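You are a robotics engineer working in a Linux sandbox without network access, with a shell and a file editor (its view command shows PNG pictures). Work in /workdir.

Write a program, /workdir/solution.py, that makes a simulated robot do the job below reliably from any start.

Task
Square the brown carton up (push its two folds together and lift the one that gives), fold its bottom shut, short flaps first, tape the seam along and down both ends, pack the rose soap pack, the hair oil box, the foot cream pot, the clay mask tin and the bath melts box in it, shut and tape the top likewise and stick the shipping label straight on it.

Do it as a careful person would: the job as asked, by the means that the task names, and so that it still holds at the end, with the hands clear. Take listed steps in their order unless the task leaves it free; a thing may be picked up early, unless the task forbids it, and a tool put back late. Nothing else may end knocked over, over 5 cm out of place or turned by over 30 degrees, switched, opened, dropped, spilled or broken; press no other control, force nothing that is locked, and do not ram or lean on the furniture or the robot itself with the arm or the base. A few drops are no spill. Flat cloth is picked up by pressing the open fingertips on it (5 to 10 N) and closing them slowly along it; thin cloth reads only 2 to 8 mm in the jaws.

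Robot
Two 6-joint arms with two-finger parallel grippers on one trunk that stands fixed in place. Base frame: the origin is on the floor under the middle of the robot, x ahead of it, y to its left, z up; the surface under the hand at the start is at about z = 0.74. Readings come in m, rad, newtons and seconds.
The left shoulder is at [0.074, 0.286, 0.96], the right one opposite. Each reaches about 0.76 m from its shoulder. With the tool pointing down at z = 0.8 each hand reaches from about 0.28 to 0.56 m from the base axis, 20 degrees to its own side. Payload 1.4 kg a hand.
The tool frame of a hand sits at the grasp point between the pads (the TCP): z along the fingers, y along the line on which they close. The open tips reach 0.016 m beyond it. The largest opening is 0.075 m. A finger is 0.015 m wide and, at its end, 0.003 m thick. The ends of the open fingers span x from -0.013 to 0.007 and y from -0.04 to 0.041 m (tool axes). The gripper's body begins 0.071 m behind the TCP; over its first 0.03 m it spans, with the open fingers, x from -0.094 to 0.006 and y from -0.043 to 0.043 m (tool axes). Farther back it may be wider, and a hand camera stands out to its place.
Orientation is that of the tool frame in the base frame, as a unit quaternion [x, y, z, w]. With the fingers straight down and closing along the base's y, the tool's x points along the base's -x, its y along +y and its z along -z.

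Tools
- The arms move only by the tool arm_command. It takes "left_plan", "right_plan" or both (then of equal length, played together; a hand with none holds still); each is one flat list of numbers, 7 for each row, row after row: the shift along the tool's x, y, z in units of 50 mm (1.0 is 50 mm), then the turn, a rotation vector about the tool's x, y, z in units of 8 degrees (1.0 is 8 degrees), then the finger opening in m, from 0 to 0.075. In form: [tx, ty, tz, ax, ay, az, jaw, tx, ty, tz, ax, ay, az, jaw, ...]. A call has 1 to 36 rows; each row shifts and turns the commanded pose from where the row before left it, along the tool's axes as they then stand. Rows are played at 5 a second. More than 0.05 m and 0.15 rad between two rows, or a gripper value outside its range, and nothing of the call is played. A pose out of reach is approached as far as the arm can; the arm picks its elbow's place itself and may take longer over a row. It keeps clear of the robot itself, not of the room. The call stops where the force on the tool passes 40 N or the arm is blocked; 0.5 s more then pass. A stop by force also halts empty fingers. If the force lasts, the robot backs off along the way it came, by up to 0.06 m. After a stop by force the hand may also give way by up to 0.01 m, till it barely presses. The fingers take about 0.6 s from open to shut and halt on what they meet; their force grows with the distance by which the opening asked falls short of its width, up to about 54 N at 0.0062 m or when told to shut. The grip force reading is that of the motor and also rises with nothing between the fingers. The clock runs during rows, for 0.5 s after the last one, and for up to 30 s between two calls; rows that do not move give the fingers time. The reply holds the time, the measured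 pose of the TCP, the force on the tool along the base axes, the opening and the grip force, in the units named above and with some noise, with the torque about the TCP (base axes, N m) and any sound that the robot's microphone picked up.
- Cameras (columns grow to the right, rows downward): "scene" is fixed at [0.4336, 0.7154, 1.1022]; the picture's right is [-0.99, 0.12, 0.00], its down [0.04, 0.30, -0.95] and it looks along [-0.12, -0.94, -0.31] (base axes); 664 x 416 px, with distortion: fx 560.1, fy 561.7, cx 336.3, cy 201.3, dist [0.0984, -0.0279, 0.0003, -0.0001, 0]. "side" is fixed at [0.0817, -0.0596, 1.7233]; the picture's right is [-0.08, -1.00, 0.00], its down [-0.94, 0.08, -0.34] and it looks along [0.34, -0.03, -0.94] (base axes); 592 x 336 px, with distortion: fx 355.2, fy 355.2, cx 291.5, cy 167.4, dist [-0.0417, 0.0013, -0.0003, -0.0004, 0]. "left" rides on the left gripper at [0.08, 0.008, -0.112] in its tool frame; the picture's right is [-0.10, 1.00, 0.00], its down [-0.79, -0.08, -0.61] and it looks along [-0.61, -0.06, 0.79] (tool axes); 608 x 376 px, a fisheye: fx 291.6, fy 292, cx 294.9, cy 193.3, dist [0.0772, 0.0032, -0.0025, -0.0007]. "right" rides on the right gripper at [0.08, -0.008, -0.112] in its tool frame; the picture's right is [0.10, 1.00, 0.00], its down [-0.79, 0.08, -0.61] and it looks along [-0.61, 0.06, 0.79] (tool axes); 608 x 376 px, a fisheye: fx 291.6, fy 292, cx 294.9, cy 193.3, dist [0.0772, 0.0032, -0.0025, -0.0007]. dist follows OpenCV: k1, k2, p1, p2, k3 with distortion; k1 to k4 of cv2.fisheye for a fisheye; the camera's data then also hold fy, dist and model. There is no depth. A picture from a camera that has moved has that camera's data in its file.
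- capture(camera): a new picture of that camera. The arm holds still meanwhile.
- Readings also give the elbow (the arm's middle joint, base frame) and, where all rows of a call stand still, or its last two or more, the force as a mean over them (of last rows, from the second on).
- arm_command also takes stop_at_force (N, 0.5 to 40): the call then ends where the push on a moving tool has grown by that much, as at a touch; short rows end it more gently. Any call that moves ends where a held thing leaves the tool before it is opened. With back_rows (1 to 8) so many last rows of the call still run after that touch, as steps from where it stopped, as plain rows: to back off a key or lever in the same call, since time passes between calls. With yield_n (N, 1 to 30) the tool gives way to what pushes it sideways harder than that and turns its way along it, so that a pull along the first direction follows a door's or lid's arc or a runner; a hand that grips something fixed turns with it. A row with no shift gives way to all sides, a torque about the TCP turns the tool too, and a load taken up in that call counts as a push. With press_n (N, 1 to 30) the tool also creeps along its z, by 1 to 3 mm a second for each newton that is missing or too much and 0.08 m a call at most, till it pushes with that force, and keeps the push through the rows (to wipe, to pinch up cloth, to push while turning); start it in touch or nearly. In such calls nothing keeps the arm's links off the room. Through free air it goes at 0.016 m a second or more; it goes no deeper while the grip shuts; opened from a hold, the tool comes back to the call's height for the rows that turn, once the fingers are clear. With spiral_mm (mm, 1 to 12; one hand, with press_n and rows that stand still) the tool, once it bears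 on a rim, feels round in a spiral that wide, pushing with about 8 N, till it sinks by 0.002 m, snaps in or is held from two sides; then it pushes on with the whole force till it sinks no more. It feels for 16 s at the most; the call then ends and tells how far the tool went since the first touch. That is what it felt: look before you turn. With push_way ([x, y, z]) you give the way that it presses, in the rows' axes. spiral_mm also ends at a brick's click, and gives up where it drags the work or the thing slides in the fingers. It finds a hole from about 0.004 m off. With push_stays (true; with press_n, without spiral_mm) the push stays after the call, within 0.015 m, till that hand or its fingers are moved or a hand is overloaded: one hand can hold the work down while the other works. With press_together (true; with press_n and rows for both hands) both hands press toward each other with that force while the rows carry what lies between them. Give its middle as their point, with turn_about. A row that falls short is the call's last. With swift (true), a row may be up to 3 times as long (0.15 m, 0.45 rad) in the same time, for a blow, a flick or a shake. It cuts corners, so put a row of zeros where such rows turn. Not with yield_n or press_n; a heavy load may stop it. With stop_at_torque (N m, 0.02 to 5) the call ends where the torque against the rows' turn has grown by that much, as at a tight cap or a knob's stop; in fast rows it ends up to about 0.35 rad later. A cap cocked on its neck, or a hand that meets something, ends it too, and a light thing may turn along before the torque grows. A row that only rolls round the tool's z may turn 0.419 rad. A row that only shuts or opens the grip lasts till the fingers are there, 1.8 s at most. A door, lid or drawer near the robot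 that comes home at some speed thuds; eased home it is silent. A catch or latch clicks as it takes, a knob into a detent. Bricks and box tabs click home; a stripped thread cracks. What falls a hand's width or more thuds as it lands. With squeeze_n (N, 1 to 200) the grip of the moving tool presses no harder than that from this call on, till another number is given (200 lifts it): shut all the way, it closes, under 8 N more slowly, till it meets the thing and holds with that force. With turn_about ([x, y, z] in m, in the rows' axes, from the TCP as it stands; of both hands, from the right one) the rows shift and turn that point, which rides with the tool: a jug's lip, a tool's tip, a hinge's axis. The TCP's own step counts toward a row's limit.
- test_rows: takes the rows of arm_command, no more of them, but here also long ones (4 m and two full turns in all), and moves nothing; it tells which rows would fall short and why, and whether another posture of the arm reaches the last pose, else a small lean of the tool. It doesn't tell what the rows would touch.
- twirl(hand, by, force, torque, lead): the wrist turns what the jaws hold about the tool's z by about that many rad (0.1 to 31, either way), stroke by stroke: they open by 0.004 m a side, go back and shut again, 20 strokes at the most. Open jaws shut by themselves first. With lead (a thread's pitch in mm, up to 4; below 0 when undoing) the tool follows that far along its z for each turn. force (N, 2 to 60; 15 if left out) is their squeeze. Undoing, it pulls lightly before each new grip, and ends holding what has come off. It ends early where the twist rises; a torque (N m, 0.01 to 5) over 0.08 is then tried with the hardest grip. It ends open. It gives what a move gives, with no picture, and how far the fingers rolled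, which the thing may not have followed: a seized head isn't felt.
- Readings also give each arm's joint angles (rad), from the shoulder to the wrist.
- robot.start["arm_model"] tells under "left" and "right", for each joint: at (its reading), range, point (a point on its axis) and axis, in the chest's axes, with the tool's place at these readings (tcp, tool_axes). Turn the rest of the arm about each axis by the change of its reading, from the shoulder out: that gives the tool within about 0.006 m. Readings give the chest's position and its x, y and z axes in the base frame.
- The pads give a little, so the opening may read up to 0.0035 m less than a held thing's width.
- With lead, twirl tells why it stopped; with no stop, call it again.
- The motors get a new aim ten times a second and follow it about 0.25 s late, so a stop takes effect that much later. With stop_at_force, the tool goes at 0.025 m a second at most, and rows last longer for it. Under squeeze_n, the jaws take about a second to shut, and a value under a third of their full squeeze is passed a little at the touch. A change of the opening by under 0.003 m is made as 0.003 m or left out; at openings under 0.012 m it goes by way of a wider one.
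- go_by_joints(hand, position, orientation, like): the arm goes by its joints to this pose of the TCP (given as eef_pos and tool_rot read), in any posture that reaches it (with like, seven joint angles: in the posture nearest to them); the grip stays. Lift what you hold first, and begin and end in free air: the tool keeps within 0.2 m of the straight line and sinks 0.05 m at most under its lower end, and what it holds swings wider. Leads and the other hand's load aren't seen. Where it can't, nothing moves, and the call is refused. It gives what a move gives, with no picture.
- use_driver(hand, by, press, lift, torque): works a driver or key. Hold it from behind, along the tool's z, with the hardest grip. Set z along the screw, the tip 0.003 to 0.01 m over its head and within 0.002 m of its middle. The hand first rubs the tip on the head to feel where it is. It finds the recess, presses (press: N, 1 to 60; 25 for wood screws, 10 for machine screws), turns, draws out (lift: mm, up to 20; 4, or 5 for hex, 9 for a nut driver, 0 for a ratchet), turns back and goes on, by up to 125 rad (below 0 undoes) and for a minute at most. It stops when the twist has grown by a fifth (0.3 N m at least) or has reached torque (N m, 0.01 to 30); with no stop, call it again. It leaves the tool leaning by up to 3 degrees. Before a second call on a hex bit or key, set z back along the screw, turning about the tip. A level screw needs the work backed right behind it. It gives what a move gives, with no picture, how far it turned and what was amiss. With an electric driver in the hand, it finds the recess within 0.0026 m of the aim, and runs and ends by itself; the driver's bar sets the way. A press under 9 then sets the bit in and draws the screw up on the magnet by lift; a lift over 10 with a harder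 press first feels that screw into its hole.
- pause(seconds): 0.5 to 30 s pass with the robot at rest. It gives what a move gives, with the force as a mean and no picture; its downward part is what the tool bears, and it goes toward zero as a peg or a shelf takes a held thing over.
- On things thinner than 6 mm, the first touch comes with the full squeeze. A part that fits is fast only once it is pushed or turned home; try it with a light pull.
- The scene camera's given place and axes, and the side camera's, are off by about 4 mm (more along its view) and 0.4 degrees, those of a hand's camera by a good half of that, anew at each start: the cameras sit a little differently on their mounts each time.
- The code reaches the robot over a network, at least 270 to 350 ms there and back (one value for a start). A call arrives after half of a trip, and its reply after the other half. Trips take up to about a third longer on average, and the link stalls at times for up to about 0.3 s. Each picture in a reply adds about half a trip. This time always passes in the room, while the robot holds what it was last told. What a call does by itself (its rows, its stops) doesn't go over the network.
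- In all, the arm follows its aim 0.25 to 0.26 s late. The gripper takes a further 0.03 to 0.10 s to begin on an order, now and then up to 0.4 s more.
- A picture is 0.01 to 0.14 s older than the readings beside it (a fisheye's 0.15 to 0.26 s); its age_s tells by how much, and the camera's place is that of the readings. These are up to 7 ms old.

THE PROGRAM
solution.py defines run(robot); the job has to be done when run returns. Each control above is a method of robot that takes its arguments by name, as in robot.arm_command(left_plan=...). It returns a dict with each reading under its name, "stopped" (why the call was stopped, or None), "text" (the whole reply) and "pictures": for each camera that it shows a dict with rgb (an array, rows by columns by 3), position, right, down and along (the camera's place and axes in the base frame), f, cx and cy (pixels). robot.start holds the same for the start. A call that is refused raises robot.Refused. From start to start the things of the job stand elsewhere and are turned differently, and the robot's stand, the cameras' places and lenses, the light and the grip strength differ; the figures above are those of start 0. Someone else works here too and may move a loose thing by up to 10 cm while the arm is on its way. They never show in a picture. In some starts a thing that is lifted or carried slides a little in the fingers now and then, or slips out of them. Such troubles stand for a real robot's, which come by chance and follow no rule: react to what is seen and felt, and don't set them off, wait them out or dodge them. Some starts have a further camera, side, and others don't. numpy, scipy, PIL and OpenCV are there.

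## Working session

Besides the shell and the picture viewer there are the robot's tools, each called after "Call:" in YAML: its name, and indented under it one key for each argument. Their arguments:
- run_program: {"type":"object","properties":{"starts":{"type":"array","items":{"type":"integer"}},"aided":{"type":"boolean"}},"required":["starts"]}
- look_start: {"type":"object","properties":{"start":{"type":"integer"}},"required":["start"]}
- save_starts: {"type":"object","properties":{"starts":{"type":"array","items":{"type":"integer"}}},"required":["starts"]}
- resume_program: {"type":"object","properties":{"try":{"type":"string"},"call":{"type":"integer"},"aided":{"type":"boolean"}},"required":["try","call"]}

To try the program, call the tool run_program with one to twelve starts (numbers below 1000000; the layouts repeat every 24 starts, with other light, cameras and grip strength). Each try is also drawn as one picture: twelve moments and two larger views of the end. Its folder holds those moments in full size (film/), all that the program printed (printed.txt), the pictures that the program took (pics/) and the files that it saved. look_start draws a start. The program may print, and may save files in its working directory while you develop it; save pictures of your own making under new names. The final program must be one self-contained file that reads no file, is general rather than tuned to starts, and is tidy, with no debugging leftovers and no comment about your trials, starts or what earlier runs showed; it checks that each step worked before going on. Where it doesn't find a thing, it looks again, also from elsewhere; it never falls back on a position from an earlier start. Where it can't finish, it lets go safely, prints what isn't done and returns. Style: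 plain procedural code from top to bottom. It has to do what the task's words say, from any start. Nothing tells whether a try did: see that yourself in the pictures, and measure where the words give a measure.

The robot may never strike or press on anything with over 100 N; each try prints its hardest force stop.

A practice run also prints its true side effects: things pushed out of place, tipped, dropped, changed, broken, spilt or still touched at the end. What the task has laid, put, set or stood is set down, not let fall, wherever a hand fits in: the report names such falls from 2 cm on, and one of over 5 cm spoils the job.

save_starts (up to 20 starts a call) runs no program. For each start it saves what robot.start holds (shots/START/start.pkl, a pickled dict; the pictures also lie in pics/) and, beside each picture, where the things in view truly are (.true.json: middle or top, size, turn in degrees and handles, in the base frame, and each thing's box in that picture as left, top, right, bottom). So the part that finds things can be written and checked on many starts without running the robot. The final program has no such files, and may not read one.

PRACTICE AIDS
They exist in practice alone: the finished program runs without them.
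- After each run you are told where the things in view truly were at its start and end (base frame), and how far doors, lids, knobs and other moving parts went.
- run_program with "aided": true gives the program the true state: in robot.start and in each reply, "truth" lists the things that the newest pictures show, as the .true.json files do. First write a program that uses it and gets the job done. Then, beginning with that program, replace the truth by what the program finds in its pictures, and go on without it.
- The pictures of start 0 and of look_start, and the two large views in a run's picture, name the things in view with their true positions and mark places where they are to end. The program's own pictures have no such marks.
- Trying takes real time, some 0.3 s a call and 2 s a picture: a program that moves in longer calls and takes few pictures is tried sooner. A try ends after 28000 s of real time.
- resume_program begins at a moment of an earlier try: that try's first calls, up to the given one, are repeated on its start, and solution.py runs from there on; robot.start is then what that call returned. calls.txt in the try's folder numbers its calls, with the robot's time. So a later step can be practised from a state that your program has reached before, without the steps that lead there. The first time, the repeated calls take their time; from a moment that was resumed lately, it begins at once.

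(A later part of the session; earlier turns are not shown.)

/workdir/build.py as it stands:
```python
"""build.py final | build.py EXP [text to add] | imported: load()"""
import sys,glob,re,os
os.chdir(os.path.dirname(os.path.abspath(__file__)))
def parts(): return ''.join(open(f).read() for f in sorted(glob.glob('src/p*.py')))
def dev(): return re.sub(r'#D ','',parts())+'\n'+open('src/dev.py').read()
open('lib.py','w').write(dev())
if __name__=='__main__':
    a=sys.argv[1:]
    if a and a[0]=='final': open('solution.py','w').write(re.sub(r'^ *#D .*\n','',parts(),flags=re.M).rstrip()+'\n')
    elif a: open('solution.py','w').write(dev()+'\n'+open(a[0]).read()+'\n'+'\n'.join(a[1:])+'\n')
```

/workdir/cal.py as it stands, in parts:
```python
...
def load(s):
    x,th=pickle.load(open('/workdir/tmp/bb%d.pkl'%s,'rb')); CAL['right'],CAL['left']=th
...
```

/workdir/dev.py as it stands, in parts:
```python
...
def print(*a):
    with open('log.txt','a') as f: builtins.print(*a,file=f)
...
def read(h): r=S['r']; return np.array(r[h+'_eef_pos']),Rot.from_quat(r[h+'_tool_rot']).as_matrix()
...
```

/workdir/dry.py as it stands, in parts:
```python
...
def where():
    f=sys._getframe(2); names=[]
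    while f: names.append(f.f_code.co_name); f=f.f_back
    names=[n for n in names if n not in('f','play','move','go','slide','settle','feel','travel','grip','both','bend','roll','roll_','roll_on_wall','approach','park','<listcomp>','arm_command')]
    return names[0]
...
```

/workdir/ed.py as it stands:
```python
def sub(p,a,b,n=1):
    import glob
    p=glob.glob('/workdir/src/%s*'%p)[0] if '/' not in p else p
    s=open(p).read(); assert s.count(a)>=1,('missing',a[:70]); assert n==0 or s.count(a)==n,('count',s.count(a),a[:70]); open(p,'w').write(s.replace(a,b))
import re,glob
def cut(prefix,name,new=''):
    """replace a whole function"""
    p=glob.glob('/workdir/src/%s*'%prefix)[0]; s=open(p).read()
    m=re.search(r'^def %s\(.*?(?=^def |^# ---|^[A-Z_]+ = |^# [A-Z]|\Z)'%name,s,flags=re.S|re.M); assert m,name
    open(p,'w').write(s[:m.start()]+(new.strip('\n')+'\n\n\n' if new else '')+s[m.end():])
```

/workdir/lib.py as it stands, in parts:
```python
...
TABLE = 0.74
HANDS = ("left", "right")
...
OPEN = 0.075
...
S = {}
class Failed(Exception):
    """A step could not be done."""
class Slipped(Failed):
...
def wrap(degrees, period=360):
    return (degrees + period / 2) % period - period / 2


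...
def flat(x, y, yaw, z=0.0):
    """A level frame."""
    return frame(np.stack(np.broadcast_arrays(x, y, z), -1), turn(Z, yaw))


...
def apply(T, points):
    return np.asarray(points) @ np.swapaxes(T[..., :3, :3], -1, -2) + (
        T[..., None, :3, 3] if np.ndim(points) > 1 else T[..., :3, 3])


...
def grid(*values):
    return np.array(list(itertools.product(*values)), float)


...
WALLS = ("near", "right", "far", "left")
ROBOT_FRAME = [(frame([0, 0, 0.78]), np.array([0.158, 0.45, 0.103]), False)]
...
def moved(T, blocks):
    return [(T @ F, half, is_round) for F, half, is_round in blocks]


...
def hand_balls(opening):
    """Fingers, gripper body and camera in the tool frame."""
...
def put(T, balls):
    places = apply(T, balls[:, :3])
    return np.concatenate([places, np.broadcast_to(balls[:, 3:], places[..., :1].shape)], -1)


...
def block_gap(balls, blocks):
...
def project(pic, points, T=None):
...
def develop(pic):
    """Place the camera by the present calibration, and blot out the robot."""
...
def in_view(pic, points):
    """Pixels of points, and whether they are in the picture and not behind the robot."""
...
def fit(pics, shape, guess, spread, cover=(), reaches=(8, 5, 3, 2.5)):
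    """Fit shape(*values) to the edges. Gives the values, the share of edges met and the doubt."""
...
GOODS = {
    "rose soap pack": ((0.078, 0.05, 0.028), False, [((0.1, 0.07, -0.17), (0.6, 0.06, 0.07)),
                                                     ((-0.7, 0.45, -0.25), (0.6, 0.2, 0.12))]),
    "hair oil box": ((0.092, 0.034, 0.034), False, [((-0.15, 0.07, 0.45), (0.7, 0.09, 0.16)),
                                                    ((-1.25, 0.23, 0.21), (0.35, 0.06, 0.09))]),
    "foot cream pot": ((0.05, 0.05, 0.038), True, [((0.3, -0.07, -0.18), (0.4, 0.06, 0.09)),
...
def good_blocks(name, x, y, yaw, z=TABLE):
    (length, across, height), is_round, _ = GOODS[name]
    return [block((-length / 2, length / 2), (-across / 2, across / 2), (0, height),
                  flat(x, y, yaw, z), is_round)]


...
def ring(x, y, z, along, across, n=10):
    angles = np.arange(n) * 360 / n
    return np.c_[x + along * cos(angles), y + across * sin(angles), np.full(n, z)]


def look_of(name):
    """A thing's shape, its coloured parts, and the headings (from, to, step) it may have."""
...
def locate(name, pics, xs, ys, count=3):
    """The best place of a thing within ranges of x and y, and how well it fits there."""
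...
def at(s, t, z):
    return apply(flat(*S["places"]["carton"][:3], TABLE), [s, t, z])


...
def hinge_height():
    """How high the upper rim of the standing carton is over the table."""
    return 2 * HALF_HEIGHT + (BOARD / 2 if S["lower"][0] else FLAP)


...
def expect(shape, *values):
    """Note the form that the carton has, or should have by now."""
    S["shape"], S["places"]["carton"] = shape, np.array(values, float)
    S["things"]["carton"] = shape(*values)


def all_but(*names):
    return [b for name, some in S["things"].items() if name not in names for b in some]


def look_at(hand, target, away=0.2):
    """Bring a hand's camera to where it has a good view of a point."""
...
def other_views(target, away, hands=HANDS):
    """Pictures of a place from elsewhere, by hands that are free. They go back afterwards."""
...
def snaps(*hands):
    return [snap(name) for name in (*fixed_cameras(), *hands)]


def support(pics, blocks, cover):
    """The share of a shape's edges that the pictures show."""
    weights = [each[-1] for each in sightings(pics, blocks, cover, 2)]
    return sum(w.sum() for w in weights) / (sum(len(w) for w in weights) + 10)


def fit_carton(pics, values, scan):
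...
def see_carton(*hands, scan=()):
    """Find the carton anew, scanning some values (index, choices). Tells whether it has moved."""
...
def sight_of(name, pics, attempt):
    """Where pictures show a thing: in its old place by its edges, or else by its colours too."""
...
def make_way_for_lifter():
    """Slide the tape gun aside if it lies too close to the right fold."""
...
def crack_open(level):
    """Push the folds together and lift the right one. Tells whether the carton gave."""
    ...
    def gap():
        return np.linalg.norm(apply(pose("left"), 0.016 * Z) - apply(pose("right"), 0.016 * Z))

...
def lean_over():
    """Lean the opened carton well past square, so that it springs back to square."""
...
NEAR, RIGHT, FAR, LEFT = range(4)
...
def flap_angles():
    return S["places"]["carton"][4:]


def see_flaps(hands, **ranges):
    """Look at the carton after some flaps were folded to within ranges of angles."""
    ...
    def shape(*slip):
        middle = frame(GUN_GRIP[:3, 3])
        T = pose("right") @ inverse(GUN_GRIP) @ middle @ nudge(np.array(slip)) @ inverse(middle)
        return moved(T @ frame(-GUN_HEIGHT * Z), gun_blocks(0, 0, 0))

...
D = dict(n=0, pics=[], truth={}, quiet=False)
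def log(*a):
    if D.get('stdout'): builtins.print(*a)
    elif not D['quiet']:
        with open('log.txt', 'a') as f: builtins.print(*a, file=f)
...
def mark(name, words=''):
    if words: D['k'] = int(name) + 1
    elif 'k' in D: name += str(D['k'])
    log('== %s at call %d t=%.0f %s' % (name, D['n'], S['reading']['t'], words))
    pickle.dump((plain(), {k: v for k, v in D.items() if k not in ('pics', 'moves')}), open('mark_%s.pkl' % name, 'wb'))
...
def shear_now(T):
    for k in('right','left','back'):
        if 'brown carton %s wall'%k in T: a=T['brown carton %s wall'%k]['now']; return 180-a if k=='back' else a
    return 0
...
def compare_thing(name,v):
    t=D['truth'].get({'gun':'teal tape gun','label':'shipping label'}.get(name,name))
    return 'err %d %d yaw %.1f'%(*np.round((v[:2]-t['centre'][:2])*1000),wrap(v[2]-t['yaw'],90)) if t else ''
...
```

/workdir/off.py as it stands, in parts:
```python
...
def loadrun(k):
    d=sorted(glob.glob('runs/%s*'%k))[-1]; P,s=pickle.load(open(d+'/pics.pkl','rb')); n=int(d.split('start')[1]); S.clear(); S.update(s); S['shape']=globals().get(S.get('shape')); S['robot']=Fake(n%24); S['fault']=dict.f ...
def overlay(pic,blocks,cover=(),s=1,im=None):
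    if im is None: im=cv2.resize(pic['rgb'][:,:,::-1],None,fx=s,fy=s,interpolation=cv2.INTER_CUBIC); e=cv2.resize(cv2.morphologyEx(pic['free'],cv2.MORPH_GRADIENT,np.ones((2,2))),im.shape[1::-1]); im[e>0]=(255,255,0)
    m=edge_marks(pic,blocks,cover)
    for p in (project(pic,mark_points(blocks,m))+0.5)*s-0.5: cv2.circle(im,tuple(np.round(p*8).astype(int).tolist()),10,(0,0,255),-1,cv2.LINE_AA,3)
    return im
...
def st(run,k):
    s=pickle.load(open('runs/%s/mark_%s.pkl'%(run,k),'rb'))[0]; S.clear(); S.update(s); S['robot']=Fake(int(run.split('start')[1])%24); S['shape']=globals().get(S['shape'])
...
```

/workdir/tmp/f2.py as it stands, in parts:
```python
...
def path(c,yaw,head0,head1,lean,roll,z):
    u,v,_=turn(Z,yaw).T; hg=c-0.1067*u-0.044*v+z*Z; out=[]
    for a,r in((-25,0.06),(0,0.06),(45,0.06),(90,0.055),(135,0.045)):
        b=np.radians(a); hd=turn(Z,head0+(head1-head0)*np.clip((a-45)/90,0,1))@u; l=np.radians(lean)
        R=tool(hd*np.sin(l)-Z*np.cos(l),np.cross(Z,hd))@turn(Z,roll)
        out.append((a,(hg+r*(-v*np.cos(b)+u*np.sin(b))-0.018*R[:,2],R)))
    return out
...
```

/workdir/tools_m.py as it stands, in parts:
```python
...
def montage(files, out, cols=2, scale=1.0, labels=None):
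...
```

```bash
cd /workdir; cat > tmp/t1.py <<'EOF'
import sys; sys.path.insert(0,'/workdir')
from off import *
run='110_start65'; pics,_=loadrun(run); st(run,'11'); out=[];tags=[]
for a,b,true,seen in ((664,667,(0.543,0.098,16),(0.564,0.107,17.4)),(697,700,(0.444,0.085,178),(0.479,0.092,71.4))):
    for p in [p for p in pics if a<=p['n']<=b]:
        c=np.r_[true[:2],0.76]; x,y=project(p,c[None])[0].astype(int); w,h=80,60
        x0=np.clip(x-w,0,p['rgb'].shape[1]-2*w); y0=np.clip(y-h,0,p['rgb'].shape[0]-2*h)
        B=good_blocks('bath melts box',*true)
        out.append(overlay(p,B,all_but('bath melts box'),s=3)[3*y0:3*(y0+2*h),3*x0:3*(x0+2*w)]); tags.append(p['tag'])
montage(out,'tmp/a.png',3,1,tags)
EOF
python3 tmp/t1.py; for f in runs/1[01][09]_start*/log.txt; do grep " N gap " $f | awk '{printf "%s:%s ", $1, $4}'; echo; done
```

```text
13:4.5 16:8.0 19:24.8 
13:3.8 16:5.8 19:22.5 
13:3.6 16:17.2 
13:3.7 16:5.1 19:7.2 22:23.4 
13:4.1 16:19.2 
13:3.4 16:12.5 19:22.8 
13:3.8 16:18.0 
13:2.8 16:4.1 19:19.6 
13:3.0 16:7.4 19:21.2 
13:3.4 16:4.6 19:6.7 22:22.0 25:24.6 28:26.9 31:28.9 13:8.2 16:14.3 19:18.3 22:20.0 25:23.2 28:24.4 31:25.9 13:13.3 
13:3.6 16:18.3 
13:3.2 16:7.1 19:19.7 
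13:4.3 16:6.1 19:7.7 22:25.3 
13:3.5 16:7.6 19:20.1 
13:3.1 16:5.9 19:20.5 
13:4.3 16:18.1 
13:3.2 16:15.8 19:17.3 22:19.1 25:22.1 28:23.6 31:24.8 13:11.9 16:17.4 
13:3.6 16:17.6 
13:3.3 16:18.1 
13:3.4 16:18.6 
```

View /workdir/tmp/a.png

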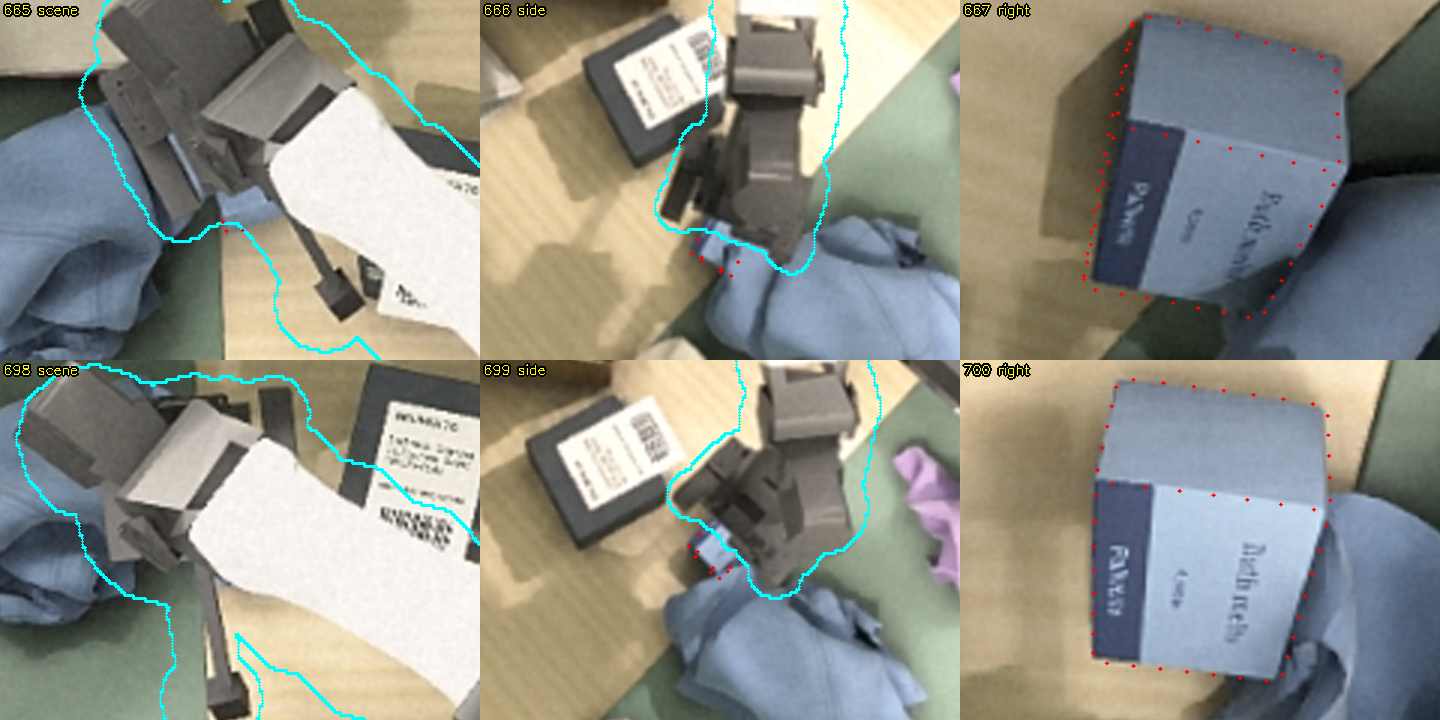

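```bash
cd /workdir; cat > e1.py <<'EOF'
from ed import sub,cut
sub('p9d_', """    look_at("left", at(0, 0, hinge_height()))
    see_flaps(("left",), near=(35, 91), far=(35, 91))
    if not whole or min(flap_angles()[[NEAR, FAR]]) < 78:
        raise Failed("the tape does not hold the seam")
""", """    look_at("left", at(0, 0, hinge_height()))
    see_shut("left")
    if not (whole and (tape_shows(snaps("left")) or tape_shows(other_views(at(0, 0, hinge_height()), 0.28)))):
        raise Failed("the tape does not hold the seam")
""")
sub('p9c_', """def hold_seam():
""", '''def see_shut(*hands):
    """Look at the carton whose flaps should all lie shut. Tells whether it has moved."""
    expect(standing, *S["places"]["carton"][:4], 90, 90, 90, 90)
    has_moved = see_carton(*hands)
    expect(standing, *S["places"]["carton"][:4], 90, 90, 90, 90)
    return has_moved


def tape_shows(pics):
    """Whether a picture has a band on the shut seam that is more orange than the flaps beside it."""
    spots = grid(np.linspace(-0.085, 0.085, 12), [-0.045, -0.012, 0.045, 0.012], [hinge_height() + 0.002])
    for pic in pics:
        pixels, seen = in_view(pic, apply(flat(*S["places"]["carton"][:3], TABLE), spots))
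        card, tape = (pic["tone"][pixels] @ [0, 1, 1]).reshape(12, 2, 2).T
        if (seen.reshape(12, 4).all(1) & (tape - card > 0.15).all(0)).sum() >= 6:
            return True
    return False


def hold_seam():
''')
sub('p9c_', """        if min(flap_angles()[[NEAR, FAR]]) > 75:
            return
""", """        if min(flap_angles()[[NEAR, FAR]]) > 75 or tape_shows(snaps("right")):
            return expect(standing, *S["places"]["carton"][:4], 90, 90, 90, 90)
""")
sub('p8_', """            tries = [np.where(np.arange(len(values)) == k, choice, values) for choice in choices]
            values = max(tries, key=lambda v: support(pics, S["shape"](*v), cover))
""", """            tries = [np.where(np.arange(len(values)) == k, choice, values) for choice in (values[k], *choices)]
            values = max(tries, key=lambda v: support(pics, S["shape"](*v), cover) - 0.0005 * abs(v[k] - first[k]))
""")
sub('p8_', """def fit_carton(pics, values, scan):
    spread, cover = [0.015, 0.015, 5, 6, 8, 8, 8, 8][:len(values)], all_but("carton")
""", """def fit_carton(pics, first, scan):
    values, spread, cover = first, [0.015, 0.015, 5, 6, 8, 8, 8, 8][:len(first)], all_but("carton")
""")
sub('p9z_', """        see_flaps((), **dict.fromkeys(WALLS, (-45, 91)))
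""", """        see_carton(scan=[(k, range(-45, 92, 8)) for k in range(4, 8)])
""")
sub('p9z_', "for tries_left in (3, 2, 1, 0):", "for tries_left in range(5, -1, -1):")
sub('p9a_', "gave = gap() < before - 0.001 * newtons", "gave = gap() < before - 0.007 - 0.0004 * newtons")
cut('p9a_', 'square_up', '''def is_cracked():
    return S["shape"] is lying and S["places"]["carton"][3] > 10


def square_up():
    if not is_cracked():
        make_way_for_lifter()
    for level in (0.0092, 0.0104, 0.0082, 0.0096, 0.011, 0.0088):
        if not is_cracked():
            gave = crack_open(level)
            expect(lying, *at(-0.005, 0, 0)[:2], S["places"]["carton"][2], 20 if gave else 4)
            see_carton(*HANDS, scan=[(3, range(2, 40, 3))])
    if not is_cracked():
        raise Failed("the carton does not open")
    #D mark("crack")
    for enough in (78, 72, 68):
        lean_over()
        if S["places"]["carton"][3] > enough:
            return
    raise Failed("the carton does not stay square")
''')
sub('p9f_', """        cameras = apply(poses[some][:, 0], [0.085, 0, -0.119])[:, 2] - 0.022 - TABLE
        score[some] = np.min([score[some], gaps, cameras], 0)
""", """        cameras = apply(poses[some][:, 0], [0.085, 0, -0.119])[:, 2] - 0.022 - TABLE
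        body = block_gap(put(poses[some], hand_balls(opening and OPEN)), ROBOT_FRAME).min(-1) - 0.009
        score[some] = np.min([score[some], gaps, cameras, body], 0)
""")
sub('p9f_', """    rating = np.minimum(rating, 0.35 * margin[free].repeat(12)).reshape(-1, *((12, 1) if is_round else (2, 6)))
""", """    margin = np.minimum(0.35 * margin, 0.25 * (S["left side"] - spots[:, 1]))
    rating = np.minimum(rating, margin[free].repeat(12)).reshape(-1, *((12, 1) if is_round else (2, 6)))
""")
cut('p8_', 'sight_of', '''def sight_of(name, pics, attempt):
    """Where pictures show a thing: near its old place by its edges, or else by its colours too."""
    x, y, yaw = before = S["places"][name]
    is_round = name in GOODS and GOODS[name][1]
    for offs in (np.zeros((1, 3)), ring(0, 0, 0, 0.013, 0.013, 6)):
        place, share, _ = max((fit(pics, look_of(name)[0], before + off, (0.015, 0.015, 0.01 if is_round else 15),
                                   all_but(name), (12, 8, 5, 3, 2.5)) for off in offs), key=lambda each: each[1])
        #D log("   seen", name, place, "edges %.2f" % share, compare_thing(name, place))
        if share > (0.48 if is_round else 0.62):
            return place
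    for span, count, needed in ((0.021, 1, 0.5), (0.14 + 0.07 * attempt, 3 + attempt, 0.5 - 0.05 * attempt)):
        place, quality = locate(name, pics, (x - span, x + span), (y - span, y + span), count)
        #D log("   seen", name, place, "%.2f" % quality, compare_thing(name, place))
        if quality > needed:
            if name in GOODS:
                place[2] = yaw + wrap(place[2] - yaw, 180) * (not is_round)
            return place
    return None
''')
EOF
python3 e1.py; python3 build.py; grep -h "seen [a-z]" runs/1[01][09]_start*/log.txt | grep -v edges | cut -c1-110 | sort | awk '{print}' | head -60; grep -n "see_flaps\|see_carton" src/p9[beg]*.py
```

```text
   seen bath melts box [  0.331  -0.084 152.524] 0.71 err -2 1 yaw -0.5
   seen bath melts box [  0.397  -0.016 112.259] 0.44 err 9 4 yaw 0.3
   seen bath melts box [  0.397  -0.016 112.601] 0.40 err 9 4 yaw 0.6
   seen bath melts box [  0.489   0.01  -17.564] 0.80 err 1 0 yaw 0.4
   seen bath melts box [  0.51   -0.058 190.475] 0.48 err 0 -1 yaw -0.5
   seen bath melts box [  0.534  -0.023 164.531] 0.59 err -1 3 yaw 0.5
   seen bath melts box [  0.534  -0.03  -23.094] 0.53 err -3 2 yaw 0.9
   seen bath melts box [  0.536  -0.024 -15.263] 0.71 err 1 2 yaw 0.7
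   seen bath melts box [  0.536  -0.024 164.518] 0.69 err 1 2 yaw 0.5
   seen bath melts box [  0.536  -0.024 164.53 ] 0.70 err 1 2 yaw 0.5
   seen bath melts box [  0.544   0.106 106.5  ] 0.48 err 1 8 yaw 0.5
   seen bath melts box [  0.577  -0.037 119.775] 0.81 err -1 3 yaw 1.8
   seen bath melts box [  0.653  -0.112 102.93 ] 0.60 err 3 0 yaw 0.9
   seen bath melts box [  0.667  -0.174 160.707] 0.37 err 7 -3 yaw -14.3
   seen bath melts box [  0.714  -0.04  182.253] 0.71 err 1 -1 yaw 1.3
   seen bath melts box [  0.718  -0.039 187.307] 0.80 err 3 0 yaw 0.3
   seen bath melts box [ 0.308 -0.06  35.499] 0.22 err -25 25 yaw -27.5
   seen bath melts box [ 0.36   0.139 32.646] 0.87 err 1 1 yaw 0.6
   seen bath melts box [ 0.394  0.188 95.025] 0.85 err 2 0 yaw 0.0
   seen bath melts box [ 0.432  0.087 22.026] 0.74 err 0 2 yaw 1.0
   seen bath melts box [ 0.444  0.085 -0.943] 0.60 err 0 0 yaw 1.1
   seen bath melts box [ 0.479  0.092 71.355] 0.40 err 35 7 yaw -16.6
   seen bath melts box [ 0.479  0.092 71.379] 0.40 err 35 7 yaw -16.6
   seen bath melts box [ 0.489 -0.005  4.745] 0.15 err -21 52 yaw -6.3
   seen bath melts box [ 0.498 -0.186 -1.283] 0.82 err 1 0 yaw -0.3
   seen bath melts box [ 0.542  0.098 16.89 ] 0.55 err -1 0 yaw 0.9
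   seen bath melts box [ 0.544 -0.038 47.358] 0.15 err 9 -12 yaw -26.6
   seen bath melts box [ 0.564  0.107 17.356] 0.41 err 21 9 yaw 1.4
   seen bath melts box [ 0.58  -0.064  3.381] 0.60 err -2 -2 yaw -0.6
   seen bath melts box [ 0.58  -0.065  3.377] 0.63 err -2 -3 yaw -0.6
   seen bath melts box [ 0.657 -0.106 13.108] 0.43 err 7 6 yaw 1.1
   seen bath melts box [ 0.668 -0.172 86.06 ] 0.42 err 8 -1 yaw 1.1
   seen bath melts box [ 0.672 -0.046 21.477] 0.61 err -3 3 yaw -0.5
   seen bath melts box [ 0.675 -0.047 23.509] 0.74 err 0 2 yaw 1.5
   seen bath melts box [ 0.708 -0.002  7.75 ] 0.78 err 1 1 yaw 0.8
   seen bath melts box [ 0.709 -0.001 11.142] 0.69 err 2 2 yaw 4.1
   seen bath melts box [ 0.712 -0.04  15.925] 0.68 err -3 -1 yaw 8.9
   seen bath melts box [ 0.74  -0.139 61.455] 0.55 err 14 -4 yaw 3.5
   seen bath melts box [0.707 0.004 8.696] 0.81 err 1 1 yaw -0.3
   seen bath melts box [0.73  0.04  7.988] 0.26 err 24 37 yaw -1.0
   seen clay mask tin [ 0.314  0.018 -0.   ] 0.43 err -1 1 yaw 20.0
   seen clay mask tin [ 0.314  0.018 -0.   ] 0.45 err -1 1 yaw 20.0
   seen clay mask tin [ 0.364 -0.117  0.   ] 0.69 err -2 0 yaw -1.0
   seen clay mask tin [ 0.385 -0.126  0.   ] 0.65 err 0 -1 yaw 0.0
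   seen clay mask tin [ 0.386 -0.124 -0.   ] 0.66 err 1 1 yaw -0.0
   seen clay mask tin [ 0.392 -0.016  0.   ] 0.66 err -2 -2 yaw -8.0
   seen clay mask tin [ 0.396 -0.155 -0.   ] 0.66 err -2 -2 yaw -0.0
   seen clay mask tin [ 0.399 -0.151  0.   ] 0.65 err 1 2 yaw 0.0
   seen clay mask tin [ 0.409  0.063 -0.   ] 0.70 err 1 0 yaw 42.0
   seen clay mask tin [ 0.418 -0.024 -0.   ] 0.40 err -2 0 yaw -21.0
   seen clay mask tin [ 0.42  -0.039 -0.   ] 0.42 err 0 -15 yaw -21.0
   seen clay mask tin [ 0.428 -0.023 -0.   ] 0.52 err -1 1 yaw -19.0
   seen clay mask tin [ 0.432 -0.034  0.   ] 0.46 err -1 3 yaw 25.0
   seen clay mask tin [ 0.432 -0.034  0.   ] 0.47 err -1 3 yaw 25.0
   seen clay mask tin [ 0.434  0.116 -0.   ] 0.67 err -2 1 yaw 42.0
   seen clay mask tin [ 0.434 -0.035  0.   ] 0.69 err 1 2 yaw 25.0
   seen clay mask tin [ 0.441 -0.099 -0.   ] 0.68 err 2 0 yaw 26.0
   seen clay mask tin [ 0.459 -0.065  0.   ] 0.62 err -1 2 yaw 23.0
   seen clay mask tin [ 0.461 -0.065  0.   ] 0.59 err 1 2 yaw 23.0
   seen clay mask tin [ 0.481 -0.096 -0.   ] 0.65 err 0 0 yaw 14.0
src/p9b_stand.py:77:    see_carton("left")
src/p9e_turn.py:32:    see_carton(*HANDS)
src/p9g_label.py:60:    see_carton("left")
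src/p9g_label.py:84:    see_carton(*HANDS)
```

```bash
cd /workdir; cat src/p9b_stand.py src/p9e_turn.py src/p9g_label.py
```

```text
# ------------------------------------------------------- standing the carton up

def flap_grip(hinge, yaw, rise, slant=35, s=-0.04, reach=0.053, back=0.0):
    """The left hand, from the left, on a long flap that rises by some degrees from pointing at the robot."""
    u, v, _ = turn(Z, yaw).T
    along = sin(rise) * Z - cos(rise) * v
    z = cos(slant) * u - sin(slant) * along
    return frame(hinge + s * u + reach * along - back * z, pointing(z, -along))


def work_place(best_x, elbow_room=0.0):
    """A free place for the standing carton, near to where both hands reach it best."""
    places = grid(np.arange(0.36, 0.5, 0.01), np.arange(-0.24 if elbow_room else -0.22, -0.08, 0.01),
                  [-66, -62, -58, -54, -50])
    places = places[places[:, 0] - 0.32 * cos(places[:, 2]) > 0.185]
    floor = grid(np.linspace(-0.11, 0.11, 9), np.linspace(-0.08, 0.08, 7), [TABLE + 0.02], [0])
    balls = put(flat(*places.T), floor)
    crowding = np.maximum(0.025 - block_gap(balls, all_but("carton")), 0)
    overhang = np.maximum(S["edge"] - balls[..., 0].min(1) - 0.02, 0)
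    cramped = np.maximum(-0.04 - apply(inverse(flat(*places.T)), arm_base("left"))[:, 1], 0)
    cost = (((places - [best_x, -0.17, -58]) / [0.04, 0.08, 8]) ** 2).sum(1)
    cost += (crowding / 0.008) ** 2 + (overhang / 0.008) ** 2 + (cramped / 0.02) ** 2
    goods = [b for name in GOODS for b in S["things"].get(name, [])]
    cost += (np.maximum(elbow_room - block_gap(balls, goods), 0) / 0.025) ** 2
    return places[np.argmin(cost)]


def astray():
    return np.linalg.norm((S["places"]["carton"][:3] - S["work place"]) * [1, 1, 0.004]) > 0.04


def stand_up(x, y, yaw):
    """Take the lying carton by its upper flap, let it hang from that and set it down."""
    S["work place"], how = np.array([x, y, yaw]), []

    def grip_at(rise, slant, drop=0.0, back=0.0):
        shear = S["places"]["carton"][3]
        height = 0.005 + 0.15 * sin(shear) - drop * 0.053 * sin(rise)
        return flap_grip(at(0.15 * cos(shear), -HALF_HEIGHT, height), S["places"]["carton"][2],
                         rise, slant, back=back)

    def gripping(*way):
        return [grip_at(*way, 1, 0.09), grip_at(*way, 1), grip_at(*way)]

    def hovers():
        how[:] = choose("left", gripping, grid([25, 32, 40], [35, 28, 42]), 0.07, ("carton",), 0.012)[0]
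        return {"left": grip_at(*how, 1, 0.09)}

    park("right")
    approach(hovers, 0.07)
    rise, slant = how
    go("left", grip_at(*how, 1))
    for opening, drop in ((0.04, 0.5), (0.012, 0)):
        S["jaw"]["left"] = opening
        move(left=grip_at(*how, drop), step=0.006)
    grip("left", 0.0)
    #D show("pinch"); tru()
    first, shear = S["places"]["carton"][2:]
    start = at(0.15 * cos(shear), -HALF_HEIGHT, 0.005 + 0.15 * sin(shear))
    end = apply(flat(x, y, yaw, TABLE), [0.075 * cos(shear), HALF_WIDTH + BOARD / 2, hinge_height()])

    def lift(part):
        high = (1 - part) * at(0.15 * cos(shear), 0, hinge_height() + 0.074) + part * (end + 0.074 * Z)
        return [flap_grip(start + (high - start) * k + 0.02 * sin(180 * k) * Z,
                          first + (yaw - first) * part * k, rise + (110 - rise) * k, slant)
                for k in np.linspace(0.125, 1, 8)]

    part = next((part for part in (0, 0.35, 0.7)
                 if joints_for("left", np.array(lift(part)))[1].min() > 0.08), 1)
    move(left=lift(part), step=0.02)
    #D log("part", part); show("hanging"); tru()
    move(left=flap_grip(end + 0.06 * Z, yaw, 110, slant), step=0.02)
    move(left=[flap_grip(end + 0.03 * Z, yaw, 103, slant), flap_grip(end + 0.01 * Z, yaw, 95, slant),
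               flap_grip(end, yaw, 90, slant)], step=0.012)
    #D show("down"); tru()
    expect(standing, x, y, yaw, shear, 0, 0, 0, 0)
    see_carton("left")


def let_flap_go():
    grip("left", 0.03)
    slide("left", -0.08 * S["aim"]["left"][:3, 2])


# ------------------------------------------------------- turning the carton over

def on_end_wall(hand, angle, gap=0.0, rise=0.0, push=0):
    """Fingertips on an end wall of the carton that has tipped away by an angle."""
    u = axes()[0]
    depth = (HALF_HEIGHT + FLAP) * cos(angle) + (HALF_WIDTH + BOARD + 0.02) * sin(angle)
    point = at(-SIDE[hand] * (HALF_LENGTH + BOARD + gap), angle / 90 * 0.04 - 0.02, depth + rise)
    if hand == "left":
        return touch(hand, point, turn(u, 38 - angle) @ from_left(55), (-0.008, 0), push * u)
    return reaching(hand, point, leaning(36, 25), push=-push * u)


def tip_over():
    """Hold the carton between its end walls and lay it on its far wall."""
    def both(*steps, **options):
        return move(*[[on_end_wall(hand, *step) for step in steps] for hand in HANDS], **options)

    if S["shape"] is lying:
        return
    approach(lambda: {hand: on_end_wall(hand, 0, 0.035, 0.04) for hand in HANDS}, 0.0)
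    S["jaw"]["left"] = 0.05
    both((0, 0.025), (0, 0.008))
    settle(*HANDS)
    both((0, 0, 0, 3), (0, 0, 0, 11), step=0.005)
    both(*[(angle, 0, 0.022, 11) for angle in range(0, 46, 15)], step=0.012)
    both(*[(angle, 0, 0.022, 11) for angle in range(60, 91, 15)], step=0.012)
    both((90, 0, -0.003, 11), (90, 0, -0.003, 2), step=0.005)
    #D show("down"); tru()
    both((90, 0.03), (90, 0.045, 0.07))
    S["lower"] = (90, 90, 90, 90)
    expect(lying, *at(0, 0.02, 0)[:2], S["places"]["carton"][2], 90)
    see_carton(*HANDS)


# -------------------------------------------------------------------- labelling

def label_grip(T, lean, side, back=0.0, rise=0.0):
    """The left fingers on the near end of a label that lies in the frame T."""
    z = sin(lean) * X - cos(lean) * Z
    return T @ tip_at([-0.044 - back, 0, rise], pointing(z, side * Y))


def on_feeder():
    return flat(*S["places"]["label"], TABLE + 0.075)


def on_lid():
    return flat(*at(0, -0.035, 0)[:2], S["places"]["carton"][2], TABLE + hinge_height() + 0.003)


def label_shows(hand, T):
    """Whether a hand's camera sees the label lying in a frame."""
    pic = snap(hand)
    points = apply(T, grid(np.linspace(-0.02, 0.05, 8), np.linspace(-0.03, 0.03, 7), [0]))
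    score = colour_scores([pic], [likeness(pic, PAPER)], points[None])[0]
    #D log("   label shows %.2f" % score)
    return score > 0.15


def take_label():
    how = []

    def taking(side, lean):
        return [label_grip(on_feeder(), lean, side, *more) for more in ((0.05, 0), (0, 0), (-0.02, 0.08))]

    def hovers():
        how[:] = choose("left", taking, grid([1, -1], [65, 75, 55, 45]), 0.04, ("label",))[0][::-1]
        return {"left": label_grip(on_feeder(), *how, 0.06, 0.04)}

    park("right")
    approach(hovers, 0.04, "label")
    go("left", label_grip(on_feeder(), *how, 0.045))
    go("left", label_grip(on_feeder(), *how), step=0.012)
    grip("left", 0.0)
    #D show("pinch")
    move(left=label_grip(on_feeder(), *how, -0.04, 0.12), step=0.008)
    if label_shows("left", on_feeder()):
        raise Failed("the label has not come off its feeder")
    return how[1]


def on_label(along, across, rise, push=0):
    """The shut right fingers over the label."""
    return reaching("right", apply(on_lid(), [along, across, rise]), from_near(12), push=-push * Z)


def lay_label(side):
    def lowering(angle, rise=0.0):
        return label_grip(on_lid(), 58, side, 0.103 * (cos(angle) - 1), 0.1 * sin(angle) + rise)

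    carry("left", rod((0, 0, 0.03), (0, 0, 0.09), 0.045))
    travel("left", lowering(45, 0.05), exact=False)
    carry("left")
    see_carton("left")
    go("left", lowering(45, 0.015))
    move(left=[lowering(angle) for angle in (42, 30, 18, 5)], step=0.008)
    #D show("lowered"); tru(); label_truth()
    travel("right", on_label(0.04, 0, 0.04), 0.0)
    for along in (0.04, 0.02, 0):
        move(right=[on_label(along, 0, 0.008), on_label(along, 0, 0.001, 6)], step=0.006)
        if along:
            move(right=on_label(along, 0, 0.008), step=0.006)
    grip("left", 0.014)
    move(left=[shifted(lowering(5), 0.004 * Z - 0.03 * axes()[0]), astride_seam(0.03, s=-0.1)], step=0.008)
    S["jaw"]["left"] = 0.05
    move(left=[astride_seam(0.01, s=-0.093), astride_seam(0, 20, s=-0.093)], step=0.008)
    for across, end in grid([0, 0.024, -0.024], [-0.054, 0.054]):
        move(right=[on_label(0, across, 0.008), on_label(0, across, 0, 8),
                    on_label(end, across, 0, 8), on_label(end, across, 0.008)], step=0.008)
    move(astride_seam(0.05, s=-0.1), on_label(0.04, 0, 0.1))
    #D tru(); label_truth(); snaps(*HANDS)


def stick_label():
    if "label side" not in S or width("left") > 0.004:
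        S["label side"] = take_label()
    lay_label(S["label side"])
    see_carton(*HANDS)
    if not label_shows("right", on_lid()):
        raise Failed("the label is not on the lid")
```

```bash
cd /workdir; cat > e1.py <<'EOF'
from ed import sub,cut
sub('p9g_', """    see_carton("left")
""", """    see_shut("left")
""")
sub('p9g_', """    see_carton(*HANDS)
""", """    see_shut(*HANDS)
""")
EOF
python3 e1.py; python3 build.py; cat > tmp/t1.py <<'EOF'
import sys; sys.path.insert(0,'/workdir')
from off import *
import re
def groups(P,a,b):
    G=[]
    for p in P:
        if a<=p['n']<=b:
            if p['name']=='scene' or not G or p['n']>G[-1][-1]['n']+1: G.append([])
            G[-1].append(p)
    return G
def marks(run): return {m[1]:int(m[2]) for m in re.finditer(r'== (\w+) at call (\d+)',open('runs/%s/log.txt'%run).read())}
for run in ('110_start37','110_start62','110_start28','110_start54','110_start56','109_start26'):
    P,s=pickle.load(open('runs/%s/pics.pkl'%run,'rb')); M=marks(run); st(run,'1')
    G=groups(P,M['1'],M['crack2']); v0=S['places']['carton'].copy(); S['shape']=lying
    for g in G[:2]:
        g=[develop(p) for p in g]; v,sh=fit_carton(g,np.r_[v0[:3],4],[(3,range(2,40,3))]); print(run,[p['name'][0] for p in g],v,'%.2f'%sh,'true sh',shear_now(g[-1]['truth']),(v[:2]-g[-1]['truth']['brown carton']['centre'][:2]).round(3))
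    st(run,'4'); g=[develop(p) for p in groups(P,M['3'],M['4'])[-1]]; print('  untaped open',tape_shows(g),end=' ')
    st(run,'ready5'); g=[develop(p) for p in groups(P,M['4'],M['ready5'])[0]]; print('untaped held',tape_shows(g),end=' ')
    if '5' in M: st(run,'5'); g=[develop(p) for p in groups(P,M['4'],M['5'])[-1]]; print('taped',tape_shows(g))
run='110_start62'; P,s=pickle.load(open('runs/%s/pics.pkl'%run,'rb')); st(run,'7')
g=[develop(p) for p in groups(P,496,505)[0]]; print([p['tag'] for p in g],S['places']['carton'],fit_carton(g,S['places']['carton'],[(k, range(-45, 92, 8)) for k in range(4, 8)]))
run='110_start65'; P,s=pickle.load(open('runs/%s/pics.pkl'%run,'rb')); st(run,'11')
for a,b,v in ((664,667,S['places']['bath melts box']),(697,700,np.array([0.44,0.094,180]))):
    S['places']['bath melts box']=v; g=[develop(p) for p in groups(P,a,b)[0]]; D['truth']=g[-1]['truth']; print(v,sight_of('bath melts box',g,0))
EOF
python3 tmp/t1.py
```

```text
110_start37 ['s', 's', 'l', 'r'] [  0.324  -0.257 -90.184   2.229] 0.78 true sh 2.0 [-0.001 -0.002]
110_start37 ['s', 's', 'l', 'r'] [  0.323  -0.251 -91.317   6.393] 0.78 true sh 6.4 [-0.003 -0.003]
  untaped open False untaped held False taped True
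110_start62 ['s', 's', 'l', 'r'] [  0.38   -0.178 -89.084   1.903] 0.85 true sh 2.0 [ 0.001 -0.001]
110_start62 ['s', 's', 'l', 'r'] [  0.38   -0.173 -90.346   5.653] 0.78 true sh 5.8 [0.    0.001]
  untaped open False untaped held False taped True
110_start28 ['s', 's', 'l', 'r'] [  0.425  -0.254 -90.205   2.088] 0.85 true sh 2.0 [-0.     0.001]
110_start28 ['s', 's', 'l', 'r'] [  0.425  -0.248 -90.355  17.47 ] 0.80 true sh 16.7 [-0.001 -0.   ]
  untaped open False untaped held False taped True
110_start54 ['s', 's', 'l', 'r'] [  0.525  -0.153 -89.896   2.341] 0.85 true sh 2.0 [0.    0.002]
110_start54 ['s', 's', 'l', 'r'] [  0.524  -0.149 -90.727  17.859] 0.75 true sh 16.9 [ 0. -0.]
  untaped open False untaped held False taped True
110_start56 ['s', 's', 'r'] [  0.464  -0.112 -82.253   2.148] 0.86 true sh 2.0 [-0.001  0.001]
110_start56 ['s', 's', 'l', 'r'] [  0.465  -0.113 -82.356   2.207] 0.75 true sh 2.0 [0. 0.]
  untaped open False untaped held False 109_start26 ['s', 's', 'l', 'r'] [  0.419  -0.215 -90.132   2.777] 0.80 true sh 2.0 [-0.001 -0.001]
109_start26 ['s', 's', 'l', 'r'] [  0.419  -0.213 -90.773  19.343] 0.83 true sh 18.0 [-0.001 -0.002]
  untaped open False untaped held False taped True
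['498 scene', '499 side'] [  0.411  -0.255 -59.259  90.762  -4.263 -36.491 -17.612 -37.659] (array([  0.411,  -0.259, -59.474,  90.728,  -3.846, -36.157, -18.011, -38.621]), np.float64(0.8024901880953713))
   seen bath melts box [  0.52    0.093 197.503] edges 0.43 err -23 -5 yaw 1.5
   seen bath melts box [  0.541   0.099 196.776] edges 0.74 err -2 1 yaw 0.8
[  0.528   0.094 204.   ] [  0.541   0.099 196.776]
   seen bath melts box [  0.444   0.096 177.894] edges 0.44 err 0 11 yaw -0.1
   seen bath melts box [  0.444   0.084 177.798] edges 0.78 err 0 -1 yaw -0.2
[  0.44    0.094 180.   ] [  0.444   0.084 177.798]
```

```bash
cd /workdir; cat > e1.py <<'EOF'
from ed import sub,cut
sub('p9b_', """    first, shear = S["places"]["carton"][2:]
""", """    *_, first, shear = before = S["places"]["carton"]
""")
sub('p9b_', """    expect(standing, x, y, yaw, shear, 0, 0, 0, 0)
    see_carton("left")
""", """    expect(standing, x, y, yaw, shear, 0, 0, 0, 0)
    try:
        see_carton("left")
    except Failed:
        expect(lying, *before)
        raise Failed("the carton has not stood up") from None
""")
EOF
python3 e1.py; python3 build.py; OMP_NUM_THREADS=1 timeout 570 python3 dry.py 4 13 15 17 23 1 2 22 7 19 9 11
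```

```text
4 t=391 Traceback (most recent call last):
  File "/workdir/dry.py", line 76, in one
    for k,(words,step,*what) in enumerate(JOB[1:]): step(*what)
                                                    ~~~~^^^^^^^
  File "/workdir/lib.py", line 2258, in tape_seam
    if not (whole and (tape_shows(snaps("left")) or tape_shows(other_views(at(0, 0, hinge_height()), 0.28)))):
                       ~~~~~~~~~~^^^^^^^^^^^^^^^
  File "/workdir/lib.py", line 1881, in tape_shows
    for pic in pics:
               ^^^^
TypeError: 'NoneType' object is not iterable
 g:melts 0.000 pu-1, g:oil 0.017 dr-l | 
13 t=400 Traceback (most recent call last):
  File "/workdir/dry.py", line 76, in one
    for k,(words,step,*what) in enumerate(JOB[1:]): step(*what)
                                                    ~~~~^^^^^^^
  File "/workdir/lib.py", line 2258, in tape_seam
    if not (whole and (tape_shows(snaps("left")) or tape_shows(other_views(at(0, 0, hinge_height()), 0.28)))):
                       ~~~~~~~~~~^^^^^^^^^^^^^^^
  File "/workdir/lib.py", line 1881, in tape_shows
    for pic in pics:
               ^^^^
TypeError: 'NoneType' object is not iterable
 g:melts 0.012 sh-r, g:cream 0.013 sh-r | set_down r:label-2; lean_over l:melts-3; stand_up lframe-2
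15 t=416 Traceback (most recent call last):
  File "/workdir/dry.py", line 76, in one
    for k,(words,step,*what) in enumerate(JOB[1:]): step(*what)
                                                    ~~~~^^^^^^^
  File "/workdir/lib.py", line 2258, in tape_seam
    if not (whole and (tape_shows(snaps("left")) or tape_shows(other_views(at(0, 0, hinge_height()), 0.28)))):
                       ~~~~~~~~~~^^^^^^^^^^^^^^^
  File "/workdir/lib.py", line 1881, in tape_shows
    for pic in pics:
               ^^^^
TypeError: 'NoneType' object is not iterable
 g:melts 0.018 sh-l, g:soap 0.001 sh-r, g:cream 0.011 dr-l | drag_good lframe-5; lean_over l:label2; stand_up lframe-2
17 t=438 Traceback (most recent call last):
  File "/workdir/dry.py", line 76, in one
    for k,(words,step,*what) in enumerate(JOB[1:]): step(*what)
                                                    ~~~~^^^^^^^
  File "/workdir/lib.py", line 2258, in tape_seam
    if not (whole and (tape_shows(snaps("left")) or tape_shows(other_views(at(0, 0, hinge_height()), 0.28)))):
                       ~~~~~~~~~~^^^^^^^^^^^^^^^
  File "/workdir/lib.py", line 1881, in tape_shows
    for pic in pics:
               ^^^^
TypeError: 'NoneType' object is not iterable
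 g:melts 0.006 sh-r, g:mask 0.012 sh-l, g:cream 0.001 sh-l | lean_over l:soap-3; stand_up lframe-3
23 t=396 Traceback (most recent call last):
  File "/workdir/dry.py", line 76, in one
    for k,(words,step,*what) in enumerate(JOB[1:]): step(*what)
                                                    ~~~~^^^^^^^
  File "/workdir/lib.py", line 2258, in tape_seam
    if not (whole and (tape_shows(snaps("left")) or tape_shows(other_views(at(0, 0, hinge_height()), 0.28)))):
                       ~~~~~~~~~~^^^^^^^^^^^^^^^
  File "/workdir/lib.py", line 1881, in tape_shows
    for pic in pics:
               ^^^^
TypeError: 'NoneType' object is not iterable
 g:melts 0.006 sh-r | crack_open l:mask-7; lean_over l:mask-4; stand_up lspare0
1 t=361 Traceback (most recent call last):
  File "/workdir/dry.py", line 76, in one
    for k,(words,step,*what) in enumerate(JOB[1:]): step(*what)
                                                    ~~~~^^^^^^^
  File "/workdir/lib.py", line 2258, in tape_seam
    if not (whole and (tape_shows(snaps("left")) or tape_shows(other_views(at(0, 0, hinge_height()), 0.28)))):
                       ~~~~~~~~~~^^^^^^^^^^^^^^^
  File "/workdir/lib.py", line 1881, in tape_shows
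    for pic in pics:
               ^^^^
TypeError: 'NoneType' object is not iterable
  | grip_gun rroom-2; let_gun_go rroom-3
2 t=401 Traceback (most recent call last):
  File "/workdir/dry.py", line 76, in one
    for k,(words,step,*what) in enumerate(JOB[1:]): step(*what)
                                                    ~~~~^^^^^^^
  File "/workdir/lib.py", line 2258, in tape_seam
    if not (whole and (tape_shows(snaps("left")) or tape_shows(other_views(at(0, 0, hinge_height()), 0.28)))):
                       ~~~~~~~~~~^^^^^^^^^^^^^^^
  File "/workdir/lib.py", line 1881, in tape_shows
    for pic in pics:
               ^^^^
TypeError: 'NoneType' object is not iterable
 g:cream 0.018 sh-r, g:soap 0.017 dr-l | crack_open l:oil1
22 t=426 Traceback (most recent call last):
  File "/workdir/dry.py", line 76, in one
    for k,(words,step,*what) in enumerate(JOB[1:]): step(*what)
                                                    ~~~~^^^^^^^
  File "/workdir/lib.py", line 2258, in tape_seam
    if not (whole and (tape_shows(snaps("left")) or tape_shows(other_views(at(0, 0, hinge_height()), 0.28)))):
                       ~~~~~~~~~~^^^^^^^^^^^^^^^
  File "/workdir/lib.py", line 1881, in tape_shows
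    for pic in pics:
               ^^^^
TypeError: 'NoneType' object is not iterable
 g:melts 0.008 sh-r, g:mask 0.006 sh-r, g:oil 0.014 dr-l | 
7 t=371 Traceback (most recent call last):
  File "/workdir/dry.py", line 76, in one
    for k,(words,step,*what) in enumerate(JOB[1:]): step(*what)
                                                    ~~~~^^^^^^^
  File "/workdir/lib.py", line 2258, in tape_seam
    if not (whole and (tape_shows(snaps("left")) or tape_shows(other_views(at(0, 0, hinge_height()), 0.28)))):
                       ~~~~~~~~~~^^^^^^^^^^^^^^^
  File "/workdir/lib.py", line 1881, in tape_shows
    for pic in pics:
               ^^^^
TypeError: 'NoneType' object is not iterable
  | crack_open l:cream-4
19 t=415 Traceback (most recent call last):
  File "/workdir/dry.py", line 76, in one
    for k,(words,step,*what) in enumerate(JOB[1:]): step(*what)
                                                    ~~~~^^^^^^^
  File "/workdir/lib.py", line 2258, in tape_seam
    if not (whole and (tape_shows(snaps("left")) or tape_shows(other_views(at(0, 0, hinge_height()), 0.28)))):
                       ~~~~~~~~~~^^^^^^^^^^^^^^^
  File "/workdir/lib.py", line 1881, in tape_shows
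    for pic in pics:
               ^^^^
TypeError: 'NoneType' object is not iterable
 g:melts 0.018 sh-r, g:mask 0.012 sh-r | 
9 t=373 Traceback (most recent call last):
  File "/workdir/dry.py", line 76, in one
    for k,(words,step,*what) in enumerate(JOB[1:]): step(*what)
                                                    ~~~~^^^^^^^
  File "/workdir/lib.py", line 2258, in tape_seam
    if not (whole and (tape_shows(snaps("left")) or tape_shows(other_views(at(0, 0, hinge_height()), 0.28)))):
                       ~~~~~~~~~~^^^^^^^^^^^^^^^
  File "/workdir/lib.py", line 1881, in tape_shows
    for pic in pics:
               ^^^^
TypeError: 'NoneType' object is not iterable
 g:oil 0.009 dr-r | 
11 t=361 Traceback (most recent call last):
  File "/workdir/dry.py", line 76, in one
    for k,(words,step,*what) in enumerate(JOB[1:]): step(*what)
                                                    ~~~~^^^^^^^
  File "/workdir/lib.py", line 2258, in tape_seam
    if not (whole and (tape_shows(snaps("left")) or tape_shows(other_views(at(0, 0, hinge_height()), 0.28)))):
                       ~~~~~~~~~~^^^^^^^^^^^^^^^
  File "/workdir/lib.py", line 1881, in tape_shows
    for pic in pics:
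               ^^^^
TypeError: 'NoneType' object is not iterable
  | crack_open l:cream-5 rspare0; lean_over rspare1
```

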